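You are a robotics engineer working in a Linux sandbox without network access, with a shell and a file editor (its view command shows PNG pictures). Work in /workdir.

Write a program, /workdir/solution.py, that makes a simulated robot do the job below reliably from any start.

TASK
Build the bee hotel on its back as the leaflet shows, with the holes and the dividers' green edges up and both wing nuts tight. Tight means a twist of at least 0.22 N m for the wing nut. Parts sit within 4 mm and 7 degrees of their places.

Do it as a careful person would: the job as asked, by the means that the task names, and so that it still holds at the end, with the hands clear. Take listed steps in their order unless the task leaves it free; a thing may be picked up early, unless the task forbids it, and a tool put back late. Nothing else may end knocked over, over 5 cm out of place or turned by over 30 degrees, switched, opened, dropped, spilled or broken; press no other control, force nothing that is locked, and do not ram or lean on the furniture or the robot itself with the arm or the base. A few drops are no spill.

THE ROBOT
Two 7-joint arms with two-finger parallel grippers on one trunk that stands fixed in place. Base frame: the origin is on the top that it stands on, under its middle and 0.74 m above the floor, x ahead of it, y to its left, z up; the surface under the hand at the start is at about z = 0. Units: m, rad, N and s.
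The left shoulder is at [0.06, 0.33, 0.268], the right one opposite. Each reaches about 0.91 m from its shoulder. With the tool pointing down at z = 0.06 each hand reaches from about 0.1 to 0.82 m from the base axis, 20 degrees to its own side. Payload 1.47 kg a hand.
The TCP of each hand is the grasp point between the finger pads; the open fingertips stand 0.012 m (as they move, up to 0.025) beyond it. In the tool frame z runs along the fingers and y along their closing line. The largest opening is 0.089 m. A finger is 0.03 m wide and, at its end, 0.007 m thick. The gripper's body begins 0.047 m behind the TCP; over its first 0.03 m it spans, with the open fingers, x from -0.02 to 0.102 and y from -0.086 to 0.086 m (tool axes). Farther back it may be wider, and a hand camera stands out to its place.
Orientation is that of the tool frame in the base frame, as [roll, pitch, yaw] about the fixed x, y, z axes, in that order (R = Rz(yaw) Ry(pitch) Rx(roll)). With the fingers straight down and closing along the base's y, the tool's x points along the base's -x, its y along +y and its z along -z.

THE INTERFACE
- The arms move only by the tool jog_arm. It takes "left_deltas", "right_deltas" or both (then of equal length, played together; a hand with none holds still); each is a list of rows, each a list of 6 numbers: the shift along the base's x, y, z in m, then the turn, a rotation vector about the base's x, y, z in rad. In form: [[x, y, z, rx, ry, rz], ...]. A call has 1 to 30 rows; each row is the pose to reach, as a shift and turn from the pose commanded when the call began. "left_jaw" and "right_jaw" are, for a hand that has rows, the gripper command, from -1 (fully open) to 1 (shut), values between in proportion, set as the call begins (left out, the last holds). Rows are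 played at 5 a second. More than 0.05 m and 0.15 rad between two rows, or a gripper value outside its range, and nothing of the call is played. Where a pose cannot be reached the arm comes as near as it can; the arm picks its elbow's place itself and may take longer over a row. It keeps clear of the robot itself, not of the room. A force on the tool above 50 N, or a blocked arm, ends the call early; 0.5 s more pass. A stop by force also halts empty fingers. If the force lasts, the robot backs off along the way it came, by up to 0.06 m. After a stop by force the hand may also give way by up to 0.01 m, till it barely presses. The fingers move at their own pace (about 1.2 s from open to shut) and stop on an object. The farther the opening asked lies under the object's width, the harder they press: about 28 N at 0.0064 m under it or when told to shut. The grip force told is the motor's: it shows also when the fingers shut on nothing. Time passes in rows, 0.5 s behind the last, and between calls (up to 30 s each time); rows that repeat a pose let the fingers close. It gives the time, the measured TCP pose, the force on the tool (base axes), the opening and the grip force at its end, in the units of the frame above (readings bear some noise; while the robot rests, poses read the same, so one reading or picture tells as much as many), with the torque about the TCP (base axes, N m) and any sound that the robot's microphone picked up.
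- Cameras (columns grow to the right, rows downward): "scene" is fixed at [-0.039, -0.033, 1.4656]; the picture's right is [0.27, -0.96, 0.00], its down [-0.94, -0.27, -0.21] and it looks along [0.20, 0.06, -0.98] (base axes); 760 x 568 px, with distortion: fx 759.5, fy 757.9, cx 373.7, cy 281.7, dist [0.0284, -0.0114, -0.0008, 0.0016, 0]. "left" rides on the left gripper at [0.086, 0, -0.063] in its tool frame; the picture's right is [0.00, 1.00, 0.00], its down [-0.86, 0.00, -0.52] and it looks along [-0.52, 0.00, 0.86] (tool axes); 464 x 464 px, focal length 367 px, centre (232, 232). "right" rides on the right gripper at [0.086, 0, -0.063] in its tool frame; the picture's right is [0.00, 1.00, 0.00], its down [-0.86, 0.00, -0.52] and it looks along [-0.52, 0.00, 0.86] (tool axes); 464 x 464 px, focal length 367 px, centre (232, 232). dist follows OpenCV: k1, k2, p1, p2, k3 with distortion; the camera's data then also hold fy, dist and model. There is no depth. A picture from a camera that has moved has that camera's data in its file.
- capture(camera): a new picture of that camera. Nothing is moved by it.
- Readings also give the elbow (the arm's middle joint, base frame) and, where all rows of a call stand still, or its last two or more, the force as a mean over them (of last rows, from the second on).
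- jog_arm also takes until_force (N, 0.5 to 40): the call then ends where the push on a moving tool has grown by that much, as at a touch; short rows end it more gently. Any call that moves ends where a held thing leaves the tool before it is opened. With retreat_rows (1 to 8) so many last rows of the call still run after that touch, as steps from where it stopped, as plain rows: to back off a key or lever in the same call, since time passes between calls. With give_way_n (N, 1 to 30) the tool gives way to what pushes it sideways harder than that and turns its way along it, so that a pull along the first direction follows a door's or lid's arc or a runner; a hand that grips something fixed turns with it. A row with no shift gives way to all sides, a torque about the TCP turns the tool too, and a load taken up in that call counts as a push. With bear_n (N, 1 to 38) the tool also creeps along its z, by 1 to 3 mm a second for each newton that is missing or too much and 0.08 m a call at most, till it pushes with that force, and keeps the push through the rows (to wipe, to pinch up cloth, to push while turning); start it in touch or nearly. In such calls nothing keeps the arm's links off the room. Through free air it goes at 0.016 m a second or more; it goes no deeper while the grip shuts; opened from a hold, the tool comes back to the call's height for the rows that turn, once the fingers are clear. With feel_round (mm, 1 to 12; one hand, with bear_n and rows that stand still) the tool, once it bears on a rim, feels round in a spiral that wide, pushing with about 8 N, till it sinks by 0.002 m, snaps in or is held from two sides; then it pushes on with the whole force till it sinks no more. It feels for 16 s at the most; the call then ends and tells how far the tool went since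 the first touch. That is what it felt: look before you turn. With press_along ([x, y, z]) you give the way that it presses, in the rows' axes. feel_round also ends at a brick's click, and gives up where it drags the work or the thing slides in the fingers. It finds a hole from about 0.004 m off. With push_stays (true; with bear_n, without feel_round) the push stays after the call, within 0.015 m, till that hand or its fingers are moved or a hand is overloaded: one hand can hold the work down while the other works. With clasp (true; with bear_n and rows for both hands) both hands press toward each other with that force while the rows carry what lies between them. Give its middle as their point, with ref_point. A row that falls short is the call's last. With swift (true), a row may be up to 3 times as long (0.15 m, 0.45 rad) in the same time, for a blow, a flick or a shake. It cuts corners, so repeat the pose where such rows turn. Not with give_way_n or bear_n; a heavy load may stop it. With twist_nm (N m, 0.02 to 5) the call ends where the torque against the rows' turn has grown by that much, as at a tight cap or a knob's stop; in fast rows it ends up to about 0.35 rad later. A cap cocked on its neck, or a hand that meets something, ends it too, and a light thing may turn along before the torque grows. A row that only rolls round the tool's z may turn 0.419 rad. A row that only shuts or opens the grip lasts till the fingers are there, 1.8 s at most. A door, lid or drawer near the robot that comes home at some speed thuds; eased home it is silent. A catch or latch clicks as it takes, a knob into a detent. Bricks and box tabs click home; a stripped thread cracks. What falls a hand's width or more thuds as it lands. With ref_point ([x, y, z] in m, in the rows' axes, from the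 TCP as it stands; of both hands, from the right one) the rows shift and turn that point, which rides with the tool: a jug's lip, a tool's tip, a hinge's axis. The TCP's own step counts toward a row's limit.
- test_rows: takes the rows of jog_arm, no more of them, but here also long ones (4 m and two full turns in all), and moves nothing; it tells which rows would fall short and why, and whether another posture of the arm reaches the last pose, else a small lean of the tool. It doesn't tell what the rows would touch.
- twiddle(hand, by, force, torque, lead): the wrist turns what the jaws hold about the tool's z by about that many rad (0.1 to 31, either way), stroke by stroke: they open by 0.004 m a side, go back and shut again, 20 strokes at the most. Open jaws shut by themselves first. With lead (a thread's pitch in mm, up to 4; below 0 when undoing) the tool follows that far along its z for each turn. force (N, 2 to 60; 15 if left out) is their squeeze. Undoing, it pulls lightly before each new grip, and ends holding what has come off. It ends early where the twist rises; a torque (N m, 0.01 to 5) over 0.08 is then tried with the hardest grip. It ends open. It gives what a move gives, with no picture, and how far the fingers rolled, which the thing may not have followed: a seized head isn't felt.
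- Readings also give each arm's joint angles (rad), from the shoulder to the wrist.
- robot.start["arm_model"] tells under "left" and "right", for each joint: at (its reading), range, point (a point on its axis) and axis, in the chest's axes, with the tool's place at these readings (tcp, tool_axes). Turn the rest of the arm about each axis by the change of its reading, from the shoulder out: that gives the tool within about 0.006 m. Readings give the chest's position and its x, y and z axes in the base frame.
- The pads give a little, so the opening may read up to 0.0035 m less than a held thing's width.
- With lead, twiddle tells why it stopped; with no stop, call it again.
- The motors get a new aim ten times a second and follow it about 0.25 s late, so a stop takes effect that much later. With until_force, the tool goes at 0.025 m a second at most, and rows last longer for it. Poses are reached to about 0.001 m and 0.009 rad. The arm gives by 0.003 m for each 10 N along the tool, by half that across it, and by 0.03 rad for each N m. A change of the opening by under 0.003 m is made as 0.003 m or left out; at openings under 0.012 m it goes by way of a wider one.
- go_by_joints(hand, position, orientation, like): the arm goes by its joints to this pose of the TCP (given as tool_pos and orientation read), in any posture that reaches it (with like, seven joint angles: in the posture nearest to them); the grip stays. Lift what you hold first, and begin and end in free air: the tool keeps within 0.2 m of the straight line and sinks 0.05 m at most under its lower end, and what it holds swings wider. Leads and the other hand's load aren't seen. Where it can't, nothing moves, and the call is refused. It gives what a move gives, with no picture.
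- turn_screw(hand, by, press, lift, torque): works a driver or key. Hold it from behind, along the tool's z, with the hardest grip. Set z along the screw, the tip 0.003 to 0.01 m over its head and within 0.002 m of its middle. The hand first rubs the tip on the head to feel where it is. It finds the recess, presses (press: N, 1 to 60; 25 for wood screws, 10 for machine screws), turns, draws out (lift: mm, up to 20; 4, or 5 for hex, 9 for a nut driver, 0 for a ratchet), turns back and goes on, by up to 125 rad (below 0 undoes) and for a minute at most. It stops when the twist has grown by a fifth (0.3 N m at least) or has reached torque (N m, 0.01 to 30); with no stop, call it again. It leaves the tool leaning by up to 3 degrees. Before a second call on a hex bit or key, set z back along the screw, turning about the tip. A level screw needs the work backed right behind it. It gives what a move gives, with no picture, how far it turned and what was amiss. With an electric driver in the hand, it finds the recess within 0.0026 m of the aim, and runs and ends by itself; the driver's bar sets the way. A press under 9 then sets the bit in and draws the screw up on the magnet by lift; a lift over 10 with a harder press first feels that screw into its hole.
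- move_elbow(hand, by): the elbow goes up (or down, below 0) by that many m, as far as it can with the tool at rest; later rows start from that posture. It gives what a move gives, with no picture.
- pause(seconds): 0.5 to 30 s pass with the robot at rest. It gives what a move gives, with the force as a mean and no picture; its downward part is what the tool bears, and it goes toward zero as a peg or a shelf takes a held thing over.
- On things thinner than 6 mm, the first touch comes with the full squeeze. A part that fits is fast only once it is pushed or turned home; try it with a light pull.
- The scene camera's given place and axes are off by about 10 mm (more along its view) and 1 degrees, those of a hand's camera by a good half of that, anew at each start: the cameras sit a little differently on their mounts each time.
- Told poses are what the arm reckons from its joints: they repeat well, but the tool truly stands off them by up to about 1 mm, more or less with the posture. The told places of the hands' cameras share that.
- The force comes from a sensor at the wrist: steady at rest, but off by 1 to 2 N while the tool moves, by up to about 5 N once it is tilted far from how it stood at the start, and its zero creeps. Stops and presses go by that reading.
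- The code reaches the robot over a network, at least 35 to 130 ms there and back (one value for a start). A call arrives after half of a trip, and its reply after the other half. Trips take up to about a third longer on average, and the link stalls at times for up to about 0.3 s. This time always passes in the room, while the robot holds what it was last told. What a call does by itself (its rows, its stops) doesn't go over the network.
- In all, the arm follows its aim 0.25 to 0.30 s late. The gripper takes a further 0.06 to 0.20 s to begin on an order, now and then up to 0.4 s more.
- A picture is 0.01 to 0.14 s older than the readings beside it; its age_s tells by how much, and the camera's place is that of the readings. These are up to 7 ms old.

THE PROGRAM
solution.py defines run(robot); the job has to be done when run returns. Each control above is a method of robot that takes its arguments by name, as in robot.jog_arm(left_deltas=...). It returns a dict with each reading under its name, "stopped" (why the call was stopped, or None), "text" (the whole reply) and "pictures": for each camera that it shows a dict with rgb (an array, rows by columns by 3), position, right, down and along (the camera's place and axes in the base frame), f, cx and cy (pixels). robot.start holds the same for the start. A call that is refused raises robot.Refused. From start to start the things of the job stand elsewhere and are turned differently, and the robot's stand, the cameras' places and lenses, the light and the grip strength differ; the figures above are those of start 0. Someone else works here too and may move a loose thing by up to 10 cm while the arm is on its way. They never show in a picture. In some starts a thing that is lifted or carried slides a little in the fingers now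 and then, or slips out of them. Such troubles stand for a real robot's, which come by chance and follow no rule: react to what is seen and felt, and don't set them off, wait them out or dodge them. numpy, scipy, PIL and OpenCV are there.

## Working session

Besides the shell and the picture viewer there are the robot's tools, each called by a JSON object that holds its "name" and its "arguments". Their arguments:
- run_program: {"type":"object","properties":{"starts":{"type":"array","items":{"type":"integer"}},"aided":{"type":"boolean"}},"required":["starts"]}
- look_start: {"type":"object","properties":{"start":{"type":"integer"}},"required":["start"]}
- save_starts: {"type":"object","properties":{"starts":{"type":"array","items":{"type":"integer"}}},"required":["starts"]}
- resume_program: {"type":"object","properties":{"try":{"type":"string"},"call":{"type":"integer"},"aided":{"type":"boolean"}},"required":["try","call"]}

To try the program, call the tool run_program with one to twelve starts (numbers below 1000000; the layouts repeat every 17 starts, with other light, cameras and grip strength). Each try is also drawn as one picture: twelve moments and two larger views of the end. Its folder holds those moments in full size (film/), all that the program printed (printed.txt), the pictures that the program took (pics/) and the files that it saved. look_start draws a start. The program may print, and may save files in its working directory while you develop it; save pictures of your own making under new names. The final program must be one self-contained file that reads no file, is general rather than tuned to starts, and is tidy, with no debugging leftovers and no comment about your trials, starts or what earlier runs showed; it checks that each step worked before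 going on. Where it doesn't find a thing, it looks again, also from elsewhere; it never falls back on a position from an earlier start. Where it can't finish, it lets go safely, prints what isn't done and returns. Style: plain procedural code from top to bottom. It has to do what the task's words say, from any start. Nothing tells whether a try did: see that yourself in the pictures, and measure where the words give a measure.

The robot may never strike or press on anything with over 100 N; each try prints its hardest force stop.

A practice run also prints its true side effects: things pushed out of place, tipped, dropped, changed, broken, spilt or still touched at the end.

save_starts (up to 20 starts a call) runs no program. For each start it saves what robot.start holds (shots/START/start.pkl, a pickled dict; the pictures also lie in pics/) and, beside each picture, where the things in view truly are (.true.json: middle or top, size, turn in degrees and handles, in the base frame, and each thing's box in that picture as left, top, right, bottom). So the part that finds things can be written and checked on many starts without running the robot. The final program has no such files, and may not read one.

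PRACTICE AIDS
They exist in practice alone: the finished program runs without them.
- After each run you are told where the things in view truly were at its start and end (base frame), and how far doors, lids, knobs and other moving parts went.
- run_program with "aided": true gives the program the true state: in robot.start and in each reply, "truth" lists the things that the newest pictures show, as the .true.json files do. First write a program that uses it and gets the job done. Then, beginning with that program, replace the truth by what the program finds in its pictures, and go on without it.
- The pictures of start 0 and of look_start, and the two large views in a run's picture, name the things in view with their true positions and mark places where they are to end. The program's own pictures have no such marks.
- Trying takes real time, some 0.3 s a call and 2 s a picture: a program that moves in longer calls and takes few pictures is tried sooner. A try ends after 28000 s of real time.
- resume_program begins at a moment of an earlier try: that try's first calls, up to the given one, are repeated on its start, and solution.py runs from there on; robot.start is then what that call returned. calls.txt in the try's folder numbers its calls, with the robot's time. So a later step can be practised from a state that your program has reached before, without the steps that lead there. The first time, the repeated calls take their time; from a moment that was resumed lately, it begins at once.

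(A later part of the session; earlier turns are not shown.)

```bash
cd /workdir; cat src/30_motion.py src/40_plan.py
```

```text
# ---------------------------------------------------------------- moving

def call(name, **arguments):
    state['calls'] = state.get('calls', 0) + 1  #DEV
    try:
        reply = getattr(state['robot'], name)(**arguments)
    except state['robot'].Refused as refusal:
        log('   refused', name, str(refusal)[:150])  #DEV
        raise Refusal(str(refusal))
    if 'left_tool_pos' in reply:
        state['reading'] = reply
    if reply.get('truth'):  #DEV
        state['truth'] = reply['truth']  #DEV
    if reply.get('stopped'):  #DEV
        log('   stop:', reply['stopped'][:110])  #DEV
    return reply


def measured(hand):
    pose = rigid(state['reading'][hand + '_tool_pos'])
    pose[:3, :3] = Rotation.from_euler('xyz', state['reading'][hand + '_orientation']).as_matrix()
    return pose


def opening(hand):
    return state['reading'][hand + '_width']


def force(hand):
    return np.array(state['reading'][hand + '_contact_force'])


def jaw_for(width):
    return float(np.clip(1 - 2 * width / FULL_OPENING, -1, 1))


def rows_for(hand, poses):
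    """Absolute poses as rows: shifts and turns from the commanded pose."""
    start = state['aim'][hand]
    rows, before = [], np.zeros(3)
    for pose in poses:
        turn = turn_of(pose @ inverse(start))
        if norm(turn) > 1e-6:
            other = turn * (1 - 2 * PI / norm(turn))
            turn = min((turn, other), key=lambda t: norm(t - before))
        before = turn
        rows.append([float(v) for v in np.r_[pose[:3, 3] - start[:3, 3], turn]])
    return rows


def play(hand, poses, width=None, **options):
    """Run through the poses. Returns why the arm stopped, or None where it got to the end."""
    while poses:
        turns = np.cumsum([norm(turn_of(b @ inverse(a)))
                           for a, b in zip([state['aim'][hand]] + poses[:29], poses[:30])])
        count = max(1, int(np.sum(turns < 3.2)))
        part, poses = poses[:count], poses[count:]
        arguments = dict(options, **{hand + '_deltas': rows_for(hand, part)})
        if width is not None:
            arguments[hand + '_jaw'] = jaw_for(width)
        stopped = call('jog_arm', **arguments)['stopped']
        miss = inverse(part[-1]) @ measured(hand)
        if not stopped and (norm(miss[:3, 3]) > 0.012 or norm(turn_of(miss)) > 0.06):
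            stopped = 'fell short'
            log('   fell short', miss[:3, 3], turn_of(miss), state['reading'][hand + '_joint angles'])  #DEV
        if stopped or 'bear_n' in options or 'give_way_n' in options:
            state['aim'][hand] = measured(hand)
        else:
            state['aim'][hand] = part[-1]
        if stopped:
            return stopped
    return None


def line(start, end, step=0.04, turn_step=0.13):
    shift, turn = end[:3, 3] - start[:3, 3], turn_of(end @ inverse(start))
    count = int(max(1, np.ceil(norm(shift) / step), np.ceil(norm(turn) / turn_step)))
    poses = []
    for share in np.arange(1, count + 1) / count:
        pose = rigid(turn=turn * share) @ start
        pose[:3, 3] = start[:3, 3] + shift * share
        poses.append(pose)
    return poses


def move(hand, end, step=0.03, rest=1, **options):
    return play(hand, line(state['aim'][hand], end, step) + [end] * rest, **options)


def set_opening(hand, width):
    """Open or shut the fingers where they are, and wait till they have stopped."""
    for _ in range(3):
        before = opening(hand)
        play(hand, [state['aim'][hand]], width=width)
        if abs(opening(hand) - before) < 0.5 * MM or abs(opening(hand) - width) < 1 * MM:
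            break
    return opening(hand)


def wrist_roll(hand, pose):
    """How far the last joint stands from its middle at this pose, roughly."""
    lean, heading = lean_and_heading(pose)
    return wrap(heading - azimuth(hand, apply(pose, (0, 0, -0.247))))


def swing(hand, start, end, roll):
    """Poses from start to end that pass outside the arm's column and don't wind the wrist up."""
    (lean0, heading0), (lean1, heading1) = lean_and_heading(start), lean_and_heading(end)
    wrists = [apply(pose, (0, 0, -0.247)) for pose in (start, end)]
    wanted = wrist_roll(hand, end) - roll + azimuth(hand, wrists[1]) - azimuth(hand, wrists[0])
    turn = wanted + wrap(heading1 - heading0 - wanted)
    nearest = min(0.3, radius(hand, start[:3, 3]), radius(hand, end[:3, 3]))
    count = int(max(1, np.ceil(norm(end[:3, 3] - start[:3, 3]) / 0.04),
                    np.ceil(np.hypot(turn, norm(lean1 - lean0)) / 0.13)))
    poses = [start]
    for share in np.arange(1, count + 1) / count:
        position = start[:3, 3] * (1 - share) + end[:3, 3] * share
        centre = SHOULDER[hand][:2]
        position[:2] = centre + (position[:2] - centre) * max(1, nearest / radius(hand, position))
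        pose = rigid(position, lean0 * (1 - share) + lean1 * share) @ tool_pose((0, 0, 0), heading0 + turn * share)
        poses += line(poses[-1], pose, 0.048, 0.145)
    return poses[1:]


def present_roll(hand):
    joint = SIDE[hand] * state['reading'][hand + '_joint angles'][6]
    return joint + wrap(wrist_roll(hand, state['aim'][hand]) - joint)


def in_reach(hand, poses):
    """Ask the robot whether the arm can follow these poses from where it stands."""
    picked = sorted(set(np.linspace(0, len(poses) - 1, min(len(poses), 28)).round().astype(int)))
    rows = rows_for(hand, poses)
    try:
        reply = call('test_rows', **{hand + '_deltas': [rows[i] for i in picked]})
    except Refusal:
        return False
    if 'fall short' in reply['text']:  #DEV
        log('   test:', poses[-1][:3, 3], reply['text'][reply['text'].find('('):][:130])  #DEV
    return 'fall short' not in reply['text']


def by_joints(hand, pose):
    """Go to a pose high in free air, in an easy posture."""
    like = [-SIDE[hand] * azimuth(hand, pose[:3, 3]), -0.2, 0, 1.9, 0, 1.4, SIDE[hand] * wrist_roll(hand, pose)]
    angles = Rotation.from_matrix(pose[:3, :3]).as_euler('xyz')
    try:
        stopped = call('go_by_joints', hand=hand, position=[float(v) for v in pose[:3, 3]],
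                       orientation=[float(v) for v in angles], like=[float(v) for v in like])['stopped']
    except Refusal:
        return False
    state['aim'][hand] = measured(hand) if stopped else pose
    return not stopped


# ---------------------------------------------------------------- keeping clear

def lattice(xs, ys, zs):
    return np.stack(np.meshgrid(xs, ys, zs), -1).reshape(-1, 3) * MM


def hand_points(width):
    """Points on the outside of the hand, in the tool's frame."""
    half, tip = width / 2 / MM, fingertip(width) / MM
    parts = [lattice(np.linspace(20, 102, 8), np.linspace(-28, 28, 5), [-47]), lattice([102], [-28, 0, 28], [-65, -85, -105]),
             lattice([-20, 20], np.linspace(-50, 50, 7), [-47]), lattice([-40, 40], [-55, 0, 55], [-77, -110, -150])]
    for s in (1, -1):
        parts += [lattice(np.linspace(-15.5, 15.5, 4), [s * half, s * (half + 8)], [tip, tip - 11]),
                  lattice(np.linspace(-17.5, 17.5, 4), s * (half + np.array([10, 20])), [tip - 22]),
                  lattice(np.linspace(-17.5, 17.5, 4), [s * (half + 36)], np.linspace(tip - 34, -75, 5))]
    parts += [np.array([(x, y, z) for x, y in ring(r, 10)]) * MM for r, z in ((48, -190), (70, -240), (70, -290))]
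    return np.vstack(parts)


def held_points(hand):
    held = state['held']
    return apply(held['grip'], KINDS[held['kind']]['hull']) if held and held['hand'] == hand else np.zeros((0, 3))


def obstacles(*left_out):
    posts = [prism(circle(0, 0, 62, 12), 0, 90), prism(circle(0, 0, 35, 8), 0, 900)]
    posts += [prism(circle(60, y, r, 12), 0, z) for y in (330, -330) for r, z in ((64, 15), (50, 300))]
    return posts + state['rack'] + bulk_of([t for t in state['things'] if not any(t is other for other in left_out)])


def clearance(poses, points, solids):
    """The least room between the solids and points that ride through these poses."""
    cloud = np.vstack([apply(pose, points) for pose in poses])
    return min(float((cloud @ planes[:, :3].T + planes[:, 3]).max(1).min()) for planes in solids)


def backed_off(pose, distance):
    """Back along the fingers, or straight up where the hand lies nearly level."""
    return shifted(pose, -pose[:3, 2] * distance if pose[2, 2] < -0.8 else (0, 0, distance))


def within_reach(hand, pose):
    """The pose, moved clear of the trunk and of both arms' shoulders and near enough to keep the elbow bent."""
    height = apply(pose, (0, 0, -0.247))[2] - SHOULDER[hand][2]
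    for centre, least, most in ((SHOULDER[OTHER[hand]], 0.27, np.inf), (np.zeros(3), 0.17, np.inf),
                                (SHOULDER[hand], 0.27, 0.065 + np.sqrt(0.63 ** 2 - height ** 2))):
        wrist = (apply(pose, (0, 0, -0.247)) - centre) * (1, 1, 0)
        pose = shifted(pose, wrist * (np.clip(norm(wrist), least, most) / norm(wrist) - 1))
    return pose


def ways_to(hand, goal, lowest):
    """Poses that lead to the goal: straight, then higher and higher, then with the hand turning at a free spot."""
    start, roll = state['aim'][hand], present_roll(hand)
    for height in [z for z in (0, 0.2, 0.27, 0.33) if z >= lowest]:
        first, last = [within_reach(hand, backed_off(pose, height - pose[2, 3])) if pose[2, 3] < height else pose
                       for pose in (start, goal)]
        yield [first] + swing(hand, first, last, roll) + [goal]
    rolls = np.clip([roll, wrist_roll(hand, last)], -2.8, 2.8)
    for x, y in ((0.36, 0.1), (0.4, 0.3), (0.34, -0.1)):
        spot = (x, y * SIDE[hand], 0.33)
        before, after = [tool_pose(spot, azimuth(hand, spot) + turn) for turn in rolls]
        yield ([first] + swing(hand, first, before, roll) + swing(hand, before, after, rolls[0])
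               + swing(hand, after, last, rolls[1]) + [goal])


def route(hand, goal, lowest=0):
    """A way to the goal on which the hand and its load touch nothing, or None."""
    start, solids = state['aim'][hand], obstacles()
    points = np.vstack([hand_points(opening(hand)), held_points(hand)])
    at_ends = min(clearance([start], points, solids), clearance([goal], points, solids))
    best, best_room = None, min(0.012, at_ends) - 2 * MM
    for way in ways_to(hand, goal, lowest):
        poses = [start]
        for pose in way:
            if not np.allclose(pose, poses[-1], atol=1e-6):
                poses += line(poses[-1], pose, 0.049, 0.148)
        room = clearance([start] + [pose for a, b in zip(poses, poses[1:]) for pose in line(a, b, 0.02)], points, solids)
        if room > best_room:
            best, best_room = poses[1:] + [goal], room + 2 * MM
        if room >= min(0.03, at_ends) - 2 * MM:
            break
    return best


def wrist_bend(hand, pose):
    """The angle between the fingers and the forearm, roughly. A nearly straight wrist may flip over."""
    reach = apply(pose, (0, 0, -0.247)) - SHOULDER[hand]
    span = np.clip(norm(reach), 0.15, 0.7)
    slope = np.arctan2(reach[2], norm(reach[:2])) - np.arccos((span ** 2 + 0.42 ** 2 - 0.3 ** 2) / (2 * span * 0.42))
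    return np.arccos(np.r_[reach[:2] / norm(reach[:2]) * np.cos(slope), np.sin(slope)] @ pose[:3, 2])


def awkwardness(hand, pose):
    """A rough measure of how hard this pose is for the arm."""
    wrist, roll = apply(pose, (0, 0, -0.247)), abs(wrist_roll(hand, pose))
    own, other = radius(hand, wrist), radius(OTHER[hand], wrist)
    return (25 * max(0, 0.235 - own) + 50 * max(0, 0.19 - min(own, other)) + 12 * max(0, own - 0.6)
            + 30 * max(0, own - 0.66) + 0.1 * roll ** 2 + 2 * max(0, roll - 2.3)
            + 5 * max(0, 0.5 - wrist_bend(hand, pose)))


def parking(hand):
    return tool_pose((0.25, 0.70 * SIDE[hand], 0.33), 1.1 * SIDE[hand])


def park(hand):
    """Take the arm out of the other's way, beside the table."""
    spot = parking(hand)
    if norm((state['aim'][hand] - spot)[:3, 3]) > 0.03:
        rise(hand)
        poses = route(hand, spot)
        if not (poses and in_reach(hand, poses) and not play(hand, poses)) and not by_joints(hand, spot):
            raise Trouble('the %s arm cannot get out of the way' % hand)


def rise(hand):
    if state['aim'][hand][2, 3] < 0.25:
        move(hand, within_reach(hand, backed_off(state['aim'][hand], 0.27 - state['aim'][hand][2, 3])), rest=0)


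def straighten(hand):
    """Bring the arm into an easy posture high over its own side of the table."""
    ready = tool_pose((0.34, 0.25 * SIDE[hand], 0.36), 0)
    if norm((state['aim'][hand] - ready)[:3, 3]) > 0.01:
        rise(hand)
        if state['aim'][hand][0, 3] > 0.38 and radius(hand, state['aim'][hand][:3, 3]) > 0.38:
            move(hand, shifted(state['aim'][hand], (0.36 - state['aim'][hand][0, 3], 0, 0.04)), rest=0)
        by_joints(hand, ready)


def twisted(hand):
    joints = state['reading'][hand + '_joint angles']
    return abs(joints[0]) > 2.2 or max(abs(joints[2]), abs(joints[4])) > 1.7 or joints[5] < 0


def go_to_best(options):
    """Options are (cost, hand, poses, anything). Goes to the first pose of the cheapest one whose poses can all be
    reached, and returns that option; None where there is none."""
    options = sorted(options, key=lambda option: option[0])
    for second_round in (False, True):
        for option in options[:28 if second_round else 14]:
            _, hand, stations, _ = option
            park(OTHER[hand])
            if second_round and abs(state['reading'][OTHER[hand] + '_joint angles'][2]) > 0.3:
                by_joints(OTHER[hand], parking(OTHER[hand]))
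            if second_round or twisted(hand) and not state['held']:
                log('   NOTE straighten', hand, second_round, state['reading'][hand + '_joint angles'])  #DEV
                straighten(hand)
            poses = route(hand, stations[0], 0.27 if second_round else 0)
            onward = [pose for a, b in zip(stations, stations[1:]) for pose in line(a, b)]
            if poses is None:  #DEV
                log('   no route', hand, stations[0][:3, 3])  #DEV
            if poses and in_reach(hand, poses + onward):
                stopped = play(hand, poses)
                if not stopped:
                    return option
                check_hold()
    return None


def check_hold():
    held = state['held']
    if held and opening(held['hand']) < held['width'] - 4 * MM:
        state.update({'held': None, 'last seen': measured(held['hand'])[:3, 3]})
        raise Trouble('the %s has slipped out of the fingers' % held['kind'])


# ---------------------------------------------------------------- looking

def look(hand):
    reply = call('capture', camera=hand)
    view = make_view(reply['pictures'][hand], hand, measured(hand), opening(hand))
    pickle.dump(dict(P=reply['pictures'][hand], truth=reply.get('truth'), tool=measured(hand), width=opening(hand), hand=hand, mount=state['mount'], cast=state['cast'], things=state['things'], held=state['held'], done=state['done']), open('v%03d_%s.pkl' % (state['calls'], hand), 'wb'))  #DEV
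    return view


def facing(point, distance, heading, tilt):
    """The tool pose from which the camera looks at a point."""
    pose = tool_pose((0, 0, 0), heading, tilt)
    return shifted(pose, np.asarray(point) - apply(pose @ CAMERA, (0, 0, distance)))


def views_from(hand, poses):
    """Pictures from those of the poses that can be reached."""
    park(OTHER[hand])
    for pose in poses:
        way = route(hand, pose)
        if way and in_reach(hand, way) and not play(hand, way, width=FULL_OPENING):
            yield look(hand)


def survey_poses(hand, places):
    return [tool_pose((x, y * SIDE[hand], z), heading * SIDE[hand], tilt) for x, y, z, heading, tilt in places]


FIRST_LOOKS = [(0.36, 0.42, 0.38, 0.2, 0.15), (0.46, 0.36, 0.38, 0, 0.45), (0.45, 0.08, 0.38, -0.2, 0.45),
               (0.34, 0.12, 0.38, -0.3, 0.1)]
MORE_LOOKS = [(0.2, 0.02, 0.33, -1.4, 0.35), (0.3, 0.2, 0.3, -0.9, 0.2), (0.26, 0.5, 0.33, 0.9, 0.2),
              (0.45, 0.5, 0.35, 1.2, 0.4), (0.55, 0.36, 0.38, 0, 0.6), (0.42, 0.2, 0.35, 1.3, 0.3),
              (0.36, -0.05, 0.36, -2.2, 0.3)]


def note_all(views, names):
    for group in (['case'], ['guard', 'long divider'], ('short divider',) + INSERTS, FALLEN_INSERTS,
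                  FLAT_DIVIDERS, NUTS):
        for view in views:
            note(view, [name for name in group if name in names])


def check_camera(hand, guess):
    """Look at the case from all sides to find the camera's true place. Returns the case's pose."""
    middle = apply(guess, (0, 0.016, 0.073))
    poses = [facing(middle, distance, azimuth(hand, middle) + turn, tilt) for distance, turn, tilt in
             ((0.27, -2, 0), (0.26, -0.7, 0.5), (0.27, 0, 0), (0.38, 0.7, 0.1), (0.27, 2, 0))]
    return calibrate_camera(list(views_from(hand, poses[::-SIDE[hand]])), guess)


def take_stock():
    """Look over the table with both hands, check each camera on the case, and list what is there."""
    for hand in sorted(HANDS, key=lambda hand: -abs(measured(hand)[1, 3])):
        if not by_joints(hand, parking(hand)):
            park(hand)
    unchecked = list(HANDS)
    for places in (FIRST_LOOKS, MORE_LOOKS, FIRST_LOOKS + MORE_LOOKS):
        views = []
        for hand in ('right', 'left'):
            own = list(views_from(hand, survey_poses(hand, places)))
            if hand not in state['cast']:
                state['cast'][hand] = np.median([colour / colour.mean() for colour in map(table_colour, own)], 0)
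            views += own
        note_leaflet(views)
        found = [match for view in views for match in matches(view, 'case', None, 0, 0)]
        try:
            if not found:
                raise Trouble('the case is nowhere to be seen')
            state['things'] = things('leaflet') + [{'kind': 'case', 'pose': max(found, key=lambda match: match[0])[1]}]
            while unchecked:
                things('case')[0]['pose'] = check_camera(unchecked[0], things('case')[0]['pose'])
                unchecked.pop(0)
            break
        except Trouble as trouble:
            log('   trouble', trouble)  #DEV
            reason = trouble
    else:
        raise reason
    note_leaflet(views)
    note_all(views, ('guard', 'lying nut') + DIVIDERS + INSERTS)
    state['rack'] = [placed([box(-48, 48, -20, 20, -6, 18)], thing['pose'])[0] for thing in things(*DIVIDERS)]
    log('stock', [(t['kind'], np.round(t['pose'][:2, 3], 3).tolist()) for t in state['things']])  #DEV


def search_for(names, wanted):
    """Look for things of these kinds: where one was seen last till enough are known, and elsewhere till one is."""
    near, rounds = state['last seen'], []
    first = min(HANDS, key=lambda hand: abs(state['aim'][hand][1, 3] if near is None else near[1] - SHOULDER[hand][1]))
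    if near is not None:
        spot = (near[0], near[1], 0.04)
        rounds = [(wanted, first, [facing(spot, 0.36, azimuth(first, spot) + turn, tilt)
                                   for turn, tilt in ((0, 0.3), (1.5, 0.1), (-1.5, 0.1))])]
    rounds += [(1, hand, survey_poses(hand, places)) for places in (FIRST_LOOKS, MORE_LOOKS) for hand in (first, OTHER[first])]
    for enough, hand, poses in rounds:
        for pose in poses:
            if len(things(*names)) < enough:
                note_all(list(views_from(hand, [pose])), names + (INSERTS if names[0] in INSERTS else ()))
    state['last seen'] = None
    if not things(*names):
        raise Lost('no %s is to be seen' % names[0])
```

```bash
cd /workdir; cat src/50_parts.py src/52_table.py
```

```text
# ---------------------------------------------------------------- picking up

def grip_at(point, heading, tilt, width):
    """The tool pose that has the middle of the fingertips at this point once they are shut to this width."""
    return tool_pose(np.array(point) * MM, heading, tilt) @ rigid((0, 0, -fingertip(width)))


def grips_for(name):
    """The width of the part between the fingers, the opening to come with, and (cost, tool pose in its frame)."""
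    if name in DIVIDERS:
        ways = ((0, 0.55, 22, 52), (0.5, 0.7, 19, 53), (1.5, 0, 28, 47), (2.5, -0.3, 28, 47))
        return 6 * MM, 20 * MM, [
            (cost, grip_at(((-offset if name == 'short divider' else 8) * np.cos(heading), 0, z), heading, tilt, 6 * MM))
            for heading in (0, PI) for cost, tilt, offset, z in ways]
    if name in FLAT_DIVIDERS:
        return 66 * MM, 82 * MM, [(cost, grip_at((x, 0, 0.8), heading, 0, 66 * MM))
                                  for heading in (0, PI) for cost, x in ((0, 30), (0, -30), (1, 44), (1, -44))]
    if name == 'guard':
        return 20 * MM, 38 * MM, [(0, grip_at((25 * np.cos(heading), 0, 7.5), heading, 0, 20 * MM)) for heading in (0, PI)]
    if name in INSERTS + UPTURNED_INSERTS:
        headings = np.arange(0, 2 * PI - 0.01, PI / 2 if 'block' in name else PI / 6)
        tilts = (0, -0.2, -0.35, -0.5, 0.2, 0.35) if name in INSERTS else (0, -0.2, -0.35, 0.2)
        return 47 * MM, 62 * MM, [(cost + 2 * abs(tilt), grip_at((0, 0, z), heading, tilt, 47 * MM))
                                  for heading in headings for tilt in tilts for cost, z in ((0, 40), (2, 47))]
    if name in LYING_INSERTS:
        return 47 * MM, 62 * MM, [(cost + 2 * heading, grip_at((0, 0, 8 + 15 * abs(tilt)), heading, tilt, 47 * MM))
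                                  for heading in (0, PI) for cost, tilt in ((0, -0.15), (0.3, -0.3), (0.3, 0), (2, 0.2))]
    if name in ('standing nut', 'upturned nut'):
        offset = 0 if name == 'standing nut' else 10
        return 38 * MM, 52 * MM, [(0, grip_at((0, s * offset, 2), s * PI / 2, 0, 38 * MM)) for s in (1, -1)]
    ways = ((0, 0, -10), (0.4, -0.15, -6), (0.8, -0.3, -3), (1.5, -0.45, 1), (0.6, 0.15, -10), (1.5, 0.3, -10), (3, 0.5, -10))
    if name != 'lying nut':
        ways = ((0, -0.15, -4), (0.5, -0.3, 2), (1.5, 0, -10), (3, 0.3, -13), (4, 0.5, -13))
    from_behind = ((4, 0, -6), (4.5, 0.25, -6), (4.5, -0.25, -6))
    return 38 * MM, 52 * MM, [
        (cost + 4 * abs(skew), grip_at((0, y, 0.8 + 15 * abs(np.sin(tilt))), heading + skew, tilt, 38 * MM))
        for skew in (0, 0.17, -0.17) for heading, some in ((-PI / 2, ways), (PI / 2, from_behind)) for cost, tilt, y in some]


def screened(thing, pose):
    """Whether something else stands between the hand's camera at this pose and the thing."""
    top = apply(thing['pose'], [(0, 0, KINDS[thing['kind']]['level'])])
    return hidden((pose @ CAMERA)[:3, 3], top, obstacles(thing))[0]


def crowding(room):
    return 0.15 * max(0, 12 * MM - room) / MM


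def grasp_options(thing, place):
    """Each free grip for each hand, with a cost that also looks ahead to the thing's place in the case."""
    _, gap, grips = grips_for(thing['kind'])
    options, solids, points = [], obstacles(thing), hand_points(gap)
    goal = (case_pose() @ place)[:3, 3]
    ahead = {hand: 0.4 * (abs(state['aim'][hand][1, 3]) > 0.65) + 10 * max(0, 0.28 - radius(hand, goal))
             + awkwardness(hand, tool_pose(goal, azimuth(hand, goal))) for hand in HANDS}
    for cost, grip in grips:
        pose = thing['pose'] @ grip
        hover = backed_off(pose, 0.085)
        room = clearance(line(hover, pose, 0.012), points, solids)
        if thing['kind'] in DIVIDERS or room > 1 * MM:
            cost += sum(weight * screened(thing, backed_off(pose, back)) for weight, back in ((0.5, 0), (1, 0.032), (5, 0.085)))
            for hand in HANDS:
                failures = sum(hand == other and norm((tried - pose)[:3]) < 0.3 for other, tried in state['tried'])
                total = cost + crowding(room) + awkwardness(hand, pose) + ahead[hand] + 0.5 * failures
                options.append((total, hand, [hover, pose], grip))
    return options


def case_pose():
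    return things('case')[0]['pose']


def descend(hand, end, steps, limit):
    """Go straight to the end pose till something is touched. steps: (till this far from the end, row length)."""
    start, poses = state['aim'][hand], []
    total = norm((end - start)[:3, 3])
    for left, step in steps:
        if left < total:
            stop = shifted(end, (start - end)[:3, 3] * left / total)
            poses += line(poses[-1] if poses else start, stop, step)
    return play(hand, poses + [end], until_force=limit)


def find_holes(thing, view):
    """Turn a lying insert's pose so that its holes are toward x, going by the end that is in view."""
    side = apply(inverse(thing['pose']), camera_of(view)[:3, 3])[0]
    face = apply(thing['pose'], lattice([32.5 * np.sign(side)], np.arange(-14, 15), np.arange(12, 36)))
    if abs(side) > 0.065 and in_sight(view, face, obstacles(thing)).all():
        dark, light = np.percentile(sample(channel(view, 'light'), project(view, face)[None]), (8, 85))
        log('   holes?', side, dark, light, dark / light)  #DEV
        thing['holes found'] = True
        if (dark < 0.6 * light) != (side > 0):
            thing['pose'] = thing['pose'] @ flat(0, 0, PI)


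def look_for(thing, view):
    """Follow a thing in a new picture. Returns how it has moved; where it isn't seen, it is struck off the list."""
    name, before = thing['kind'], thing['pose']
    names = INSERTS if name in INSERTS else next(names for names in ATTITUDES.values() if name in names)
    if not any(thing is seen for seen in note(view, names, before[:3, 3])):
        thing['pose'], share = locate(view, name, before, 5 * MM, MM)
        log('   NOTE not recognised, share there', share)  #DEV
        if share < max(0.5, KINDS[name]['least'][1] - 0.2):
            forget(thing)
            raise Trouble('the %s is not where it was' % name)
    if thing['kind'] != name:
        raise Trouble('the %s does not stand as it did' % name)
    if name in LYING_INSERTS and 'holes found' not in thing:
        find_holes(thing, view)
    return inverse(before) @ thing['pose']


def pick_up(thing, place):
    """Grip the thing and lift it a little. Returns the hand that holds it."""
    name = thing['kind']
    width, gap, _ = grips_for(name)
    state['last seen'] = thing['pose'][:3, 3]
    for _ in range(4):
        option = go_to_best(grasp_options(thing, place))
        if option is None:
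            raise Trouble('the %s cannot be reached' % name)
        _, hand, _, grip = option
        log('pick', name, hand, 'cost', option[0], 'at', thing['pose'][:2, 3], 'lean', norm(lean_and_heading(grip)[0]))  #DEV
        if opening(hand) < gap:
            set_opening(hand, FULL_OPENING)
        change = look_for(thing, look(hand))
        if norm(change[:3, 3]) < 0.012 and abs(yaw_of(change)) < 0.15:
            break
    else:
        raise Trouble('the %s does not keep its place' % name)
    state['tried'].append((hand, thing['pose'] @ grip))
    for distance in (0.032, 0):
        pose = backed_off(thing['pose'] @ grip, distance)
        if distance:
            move(hand, pose, step=0.015, width=gap, rest=2)
            set_opening(hand, gap)
        elif descend(hand, pose, [(0, 0.003)], 5):
            raise Trouble('the fingers met something on their way to the %s' % name)
        if screened(thing, pose):
            continue
        now, share = locate(look(hand), name, thing['pose'], 3 * MM, 0.6 * MM, bulk_of(things('case')))
        log('   near', distance, share, (inverse(thing['pose']) @ now)[:2, 3] / MM, yaw_of(inverse(thing['pose']) @ now), true_miss(name, now))  #DEV
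        if share < 0.35:
            raise Trouble('the %s is not between the fingers' % name)
        if distance:
            thing['pose'] = now
    held_width = set_opening(hand, 0)
    log('   width', held_width, 'force', force(hand))  #DEV
    if not -4.5 * MM < held_width - width < 2.5 * MM:
        raise Trouble('the grip on the %s is not as it should be' % name)
    forget(thing)
    state['held'] = {'kind': name, 'grip': inverse(grip), 'width': held_width, 'hand': hand}
    lifted = shifted(state['aim'][hand], (0, 0, 0.03))
    play(hand, line(state['aim'][hand], lifted, 0.008) + line(lifted, backed_off(lifted, 0.05), 0.02))
    check_hold()
    return hand


def shape_in_hand(name, grip):
    """A held insert shows by its holes and its lower edge; where its top is seen edge-on, by the upper edge too."""
    if name not in INSERTS:
        return KINDS[name]['shape']
    edge_on = (inverse(grip) @ CAMERA)[2, 3] < 85 * MM
    outline = [(0.987 * x, 0.987 * y) for x, y in OUTLINES[name]]
    body = plain_shape(outline, (0.4, 64.6) if edge_on else (0.4,))
    return joined(KINDS[name]['shape'], dict(body, solids=[prism(np.multiply(outline, 0.97), 0, 64)]))


def measure_grip(view):
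    """Find how the held part now sits in the fingers: it can slide along the pads and pivot between them.
    The camera hardly sees a nut's depth, so that is left as it was."""
    held = state['held']
    name, pads = held['kind'], rigid((0, 0, fingertip(held['width']) - 7 * MM))
    start = view['tool'] @ pads
    shape = moved_shape(shape_in_hand(name, held['grip']), inverse(pads) @ held['grip'])
    slides = (0, 1, 5) if name == 'standing nut' else (0, 1, 2, 5)
    pose, share = start, 0
    for axes, reach, margin in ((slides, 0, 0), (slides, 22, 0.03), (slides + (4,), 0, 0.07), (slides + (4,), 12, 0.12)):
        if share + margin < 1:
            ranges = {axis: (reach * MM, MM) if axis < 3 else (0.4, 0.02) for axis in (0, 2, 4) if axis in axes}
            guess = search_pose(view, shape, start, ranges) if reach else start
            other, other_share = fit_pose(view, shape, guess, axes, spans=(6, 4, 3, 2, 2))
            if other_share > share + margin:
                pose, share = other, other_share
    change = inverse(start) @ pose
    pose = pose @ inverse(pads) @ held['grip']
    log('   in hand', share, np.round(change[:3, 3] / MM, 1), np.degrees(turn_of(change)).round(1), 'width', view['width'], true_miss(name, pose))  #DEV
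    if share < 0.45:
        raise Trouble('the %s does not sit in the fingers as it should' % name)
    held['grip'] = inverse(view['tool']) @ pose
    return pose


def check_divider_grip(view):
    """A held divider is seen edge-on, where a slide and a pivot look alike. Either shifts its near end in the
    picture; then it has to be gripped anew. Where glare hides that end, the touch on the way in has to tell."""
    held = state['held']
    name, start = held['kind'], view['tool'] @ held['grip']
    view, shape = edge_view(view, name, start), KINDS[name]['shape']
    side = np.sign(held['grip'][0, 0])
    along = shape['points'][:, 0] * side
    near = along > along.max() - 0.04
    end = dict(shape, points=shape['points'][near], tangents=shape['tangents'][near])
    pose, _ = fit_pose(view, end, start, (1, 5), spans=(4, 3))
    shifts = np.arange(-20, 20, 0.25)
    middle_line = apply(pose, lattice(side * (along.max() / MM + shifts), [0], [66]))
    green = np.maximum(sample(view['image'], project(view, middle_line)[None])[0, :, 0], 0)
    drop = green[:-6] - green[6:]
    if drop.max() < 6:
        log('   NOTE glare')  #DEV
        return start
    pose = pose @ rigid((side * shifts[3 + np.argmax(drop)] * MM, 0, 0))
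    pose, share = fit_pose(view, end, pose, (0, 1, 5))
    shift = (inverse(start) @ pose)[0, 3]
    log('   in hand', share, np.round((inverse(start) @ pose)[:3, 3] / MM, 1), np.degrees(turn_of(inverse(start) @ pose)).round(1), 'width', view['width'], true_miss(name, pose))  #DEV
    if abs(shift) > (1.4 + 0.3 * len(state['mishaps'])) * MM or share < 0.45:
        raise Trouble('the %s has slid in the fingers' % name)
    held['grip'] = inverse(view['tool']) @ pose
    return pose


def true_miss(name, pose):  #DEV
    key = 'wing nut' if name in NUTS else name.split()[-1] if name in FALLEN_INSERTS + FLAT_DIVIDERS else {'case': 'hotel case'}.get(name, name)  #DEV
    mid = apply(pose, {'case': (0, 0.031, 0.0525)}.get(name, (0, 0, KINDS[name]['height'] / 2)))  #DEV
    ts = [t for t in state.get('truth') or [] if key in t['name']]  #DEV
    if not ts: return ''  #DEV
    t = min(ts, key=lambda t: norm(t['centre'] - mid))  #DEV
    return 'TRUE %s yaw %.1f tilt %s' % (np.round((t['centre'] - mid) / MM, 1), np.degrees(wrap(np.radians(t['yaw']) - yaw_of(pose), KINDS[name]['period'])), t['tilt'])  #DEV


# ---------------------------------------------------------------- setting down and standing up

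def let_go(hand):
    set_opening(hand, state['held']['width'] + 0.014)
    state['held'] = None
    start = state['aim'][hand]
    clear = backed_off(start, 0.03)
    play(hand, line(start, clear, 0.012))
    move(hand, backed_off(clear, 0.055), width=FULL_OPENING, rest=3)


def table_spots(hand):
    return [np.array([x, y * SIDE[hand], 0]) for x in np.arange(0.18, 0.57, 0.06) for y in np.arange(-0.14, 0.47, 0.06)]


def set_down(hand):
    """Stand the held part on a free spot of the table, the way up it was, and let go."""
    held, options, solids = state['held'], [], obstacles()
    points = np.vstack([hand_points(held['width'] + 0.03), held_points(hand)])
    heading = lean_and_heading(inverse(held['grip']))[1]
    for spot in table_spots(hand):
        for turn in (0, 0.8, -0.8, 1.6, -1.6):
            home = rigid(spot, (0, 0, azimuth(hand, spot) + turn - heading))
            pose = home @ inverse(held['grip'])
            room = clearance([pose, shifted(pose, (0, 0, 0.03))], points, solids)
            if room > 5 * MM:
                cost = crowding(room - 0.015) + awkwardness(hand, pose) + 2 * norm((pose - state['aim'][hand])[:2, 3])
                options.append((cost, hand, [shifted(pose, (0, 0, 0.07)), pose], home))
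    option = go_to_best(options)
    if option is None:
        raise Trouble('there is no free spot for the %s' % held['kind'])
    descend(hand, shifted(option[2][1], (0, 0, -8 * MM)), [(0.05, 0.005), (0, 0.002)], 4)
    log('   NOTE set down', option[3][:2, 3], (measured(hand) - option[2][1])[:3, 3] / MM, force(hand))  #DEV
    check_hold()
    let_go(hand)
    state['things'].append({'kind': held['kind'], 'pose': option[3]})


def free_hands():
    """After a mishap: set down what is still held, and take the hands up and away."""
    try:
        check_hold()
        if state['held']:
            set_down(state['held']['hand'])
    except Trouble as trouble:
        print('Mishap:', trouble)
    if state['held']:
        hand = state['held']['hand']
        descend(hand, at_height(state['aim'][hand], 0.02), [(0, 0.003)], 4)
        let_go(hand)
    for hand in HANDS:
        if state['aim'][hand][2, 3] < 0.2:
            set_opening(hand, max(opening(hand), 0.006) + 0.014)
            move(hand, backed_off(state['aim'][hand], 0.05), step=0.015)
            rise(hand)


def tipping_options(hand, tilt, points):
    """Free spots at which the hand can tilt this far and set the held points on the table.
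    It points across the arm there, where the wrist has room to bend."""
    options, solids = [], obstacles()
    outside = np.vstack([hand_points(0.07), held_points(hand)])
    for spot in table_spots(hand):
        for cost, turn in ((0, -1.4), (0.3, -1.9), (0.6, 1.4)):
            heading = azimuth(hand, spot) + SIDE[hand] * turn
            pose = tool_pose((0, 0, 0), heading, tilt)
            cloud = apply(pose, points)
            pose = shifted(pose, spot - (*cloud[:, :2].mean(0), cloud[:, 2].min()))
            stations = [tool_pose(spot + (0, 0, 0.2), heading), shifted(pose, (0, 0, 0.08)), pose]
            cost += 3 * norm(spot - (0.45, 0.4 * SIDE[hand], 0)) + awkwardness(hand, pose) + awkwardness(hand, stations[0])
            if cost < 4:
                room = clearance([p for a, b in zip(stations, stations[1:]) for p in line(a, b)], outside, solids)
                forearm = np.linspace(apply(pose, (0, 0, -0.247)), SHOULDER[hand], 11)[1:6]
                if room > 5 * MM and clearance([np.eye(4)], forearm, solids) > 0.05:
                    options.append((cost + crowding(room - 0.03), hand, stations, rigid(spot, (0, 0, heading))))
    return options


def tip_up(thing, name, place):
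    """Take a fallen part, tip it till it can only settle with the side toward the camera up, and let go.
    A nut that could only be taken from behind is laid down where there is more room."""
    hand = pick_up(thing, place)
    in_hand = state['held']['grip'] @ RESTS[thing['kind']]
    upright = np.arctan2(in_hand[0, 2], -in_hand[2, 2]) % (2 * PI)
    if name in NUTS and upright > PI + 0.5:
        return set_down(hand)
    if name in NUTS:
        tilt, corners = min(1.3, upright - 0.37), [(x, y, 0) for x, y in ring(8, 24)]
    else:
        tilt, corners = min(1.3, upright), [(x, y, z) for x, y in OUTLINES[name] for z in (0, 65)]
    option = go_to_best(tipping_options(hand, tilt, apply(in_hand, np.array(corners) * MM)))
    if option is None:
        raise Trouble('there is no free spot to tip the %s up' % thing['kind'])
    above, over, pose = option[2]
    log('tip at', tilt, option[3][:2, 3], option[0], state['reading'][hand + '_joint angles'])  #DEV
    stopped = play(hand, line(above, over))
    log('   tilted', state['reading'][hand + '_joint angles'], state['reading'][hand + '_elbow'])  #DEV
    if not stopped:
        descend(hand, shifted(pose, (0, 0, -2 * MM)), [(0.025, 0.005), (0, MM)], 4)
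    check_hold()
    if (measured(hand) - pose)[2, 3] > 0.025:
        raise Trouble('the hand cannot tip the %s up' % thing['kind'])
    log('   set down', (measured(hand) - pose)[:3, 3] / MM, force(hand))  #DEV
    set_opening(hand, state['held']['width'] + 0.023)
    state['held'] = None
    state['things'].append({'kind': thing['kind'].replace('upturned', 'lying') if 'upturned' in thing['kind'] else name,
                            'pose': option[3] @ flat(0, 0, PI / 2 if name in NUTS else 0)})
    play(hand, line(state['aim'][hand], over, 0.02) + line(over, above))


def hand_over(thing, name, place):
    """Take a flat divider by its edges, give it to the other hand by its faces, and let that one stand it up."""
    giver = pick_up(thing, place)
    taker, in_hand, options = OTHER[giver], state['held']['grip'] @ RESTS[thing['kind']], []
    free_end = -np.sign(inverse(in_hand)[0, 3])
    for x, turn in ((0.36, 0), (0.33, 0.5), (0.33, -0.5), (0.42, 0)):
        for heading in (0, PI):
            divider = flat(x, 0, turn, 0.2) @ rigid(turn=(SIDE[giver] * PI / 4, 0, 0)) @ flat(0, 0, heading)
            pose = divider @ inverse(in_hand)
            if pose[2, 2] < 0:
                options.append((awkwardness(giver, pose) + abs(turn) + x, giver, [pose], divider))
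    option = go_to_best(options)
    if option is None:
        return set_down(giver)
    grips = [grip_at((26 * free_end, 0, 50), heading, -0.2 * free_end * np.cos(heading), 6 * MM) for heading in (0, PI)]
    for grip in sorted(grips, key=lambda grip: awkwardness(taker, option[3] @ grip)):
        pose = option[3] @ grip
        way = route(taker, pose @ rigid((0, 0, -0.05)))
        if way and in_reach(taker, way + [pose]) and not play(taker, way, width=0.036):
            break
    else:
        raise Trouble('the other hand cannot take the %s over' % name)
    check_hold()
    divider, share = locate(look(taker), name, option[3], 6 * MM, MM)
    log('   hand over', share, (inverse(option[3]) @ divider)[:3, 3] / MM, yaw_of(inverse(option[3]) @ divider), true_miss(name, divider))  #DEV
    if share < 0.35 or descend(taker, divider @ grip, [(0, 0.004)], 5) or not 3 * MM < set_opening(taker, 0) < 8 * MM:
        set_opening(taker, 0.036)
        move(taker, pose @ rigid((0, 0, -0.08)))
        raise Trouble('the other hand has missed the %s' % name)
    log('   taken', force(taker), force(giver))  #DEV
    set_opening(giver, FULL_OPENING)
    state['held'] = {'kind': name, 'grip': inverse(grip), 'width': opening(taker), 'hand': taker}
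    move(giver, state['aim'][giver] @ rigid((0, 0, -0.08)), step=0.015)
    set_down(taker)


def easiest(some, place):
    return min(some, key=lambda thing: min([option[0] for option in grasp_options(thing, place)] + [99]))


def fetch(name, places):
    """Pick up a part of this kind, standing one up first where none stands. Returns the hand that holds it."""
    search_for(ATTITUDES[name], len(places))
    for _ in range(4):
        if things(name):
            return pick_up(easiest(things(name), places[0]), places[0])
        stand_up = hand_over if name in DIVIDERS else tip_up
        stand_up(easiest(things(*ATTITUDES[name]), places[0]), name, places[0])
    raise Trouble('the %s does not come to stand' % name)
```

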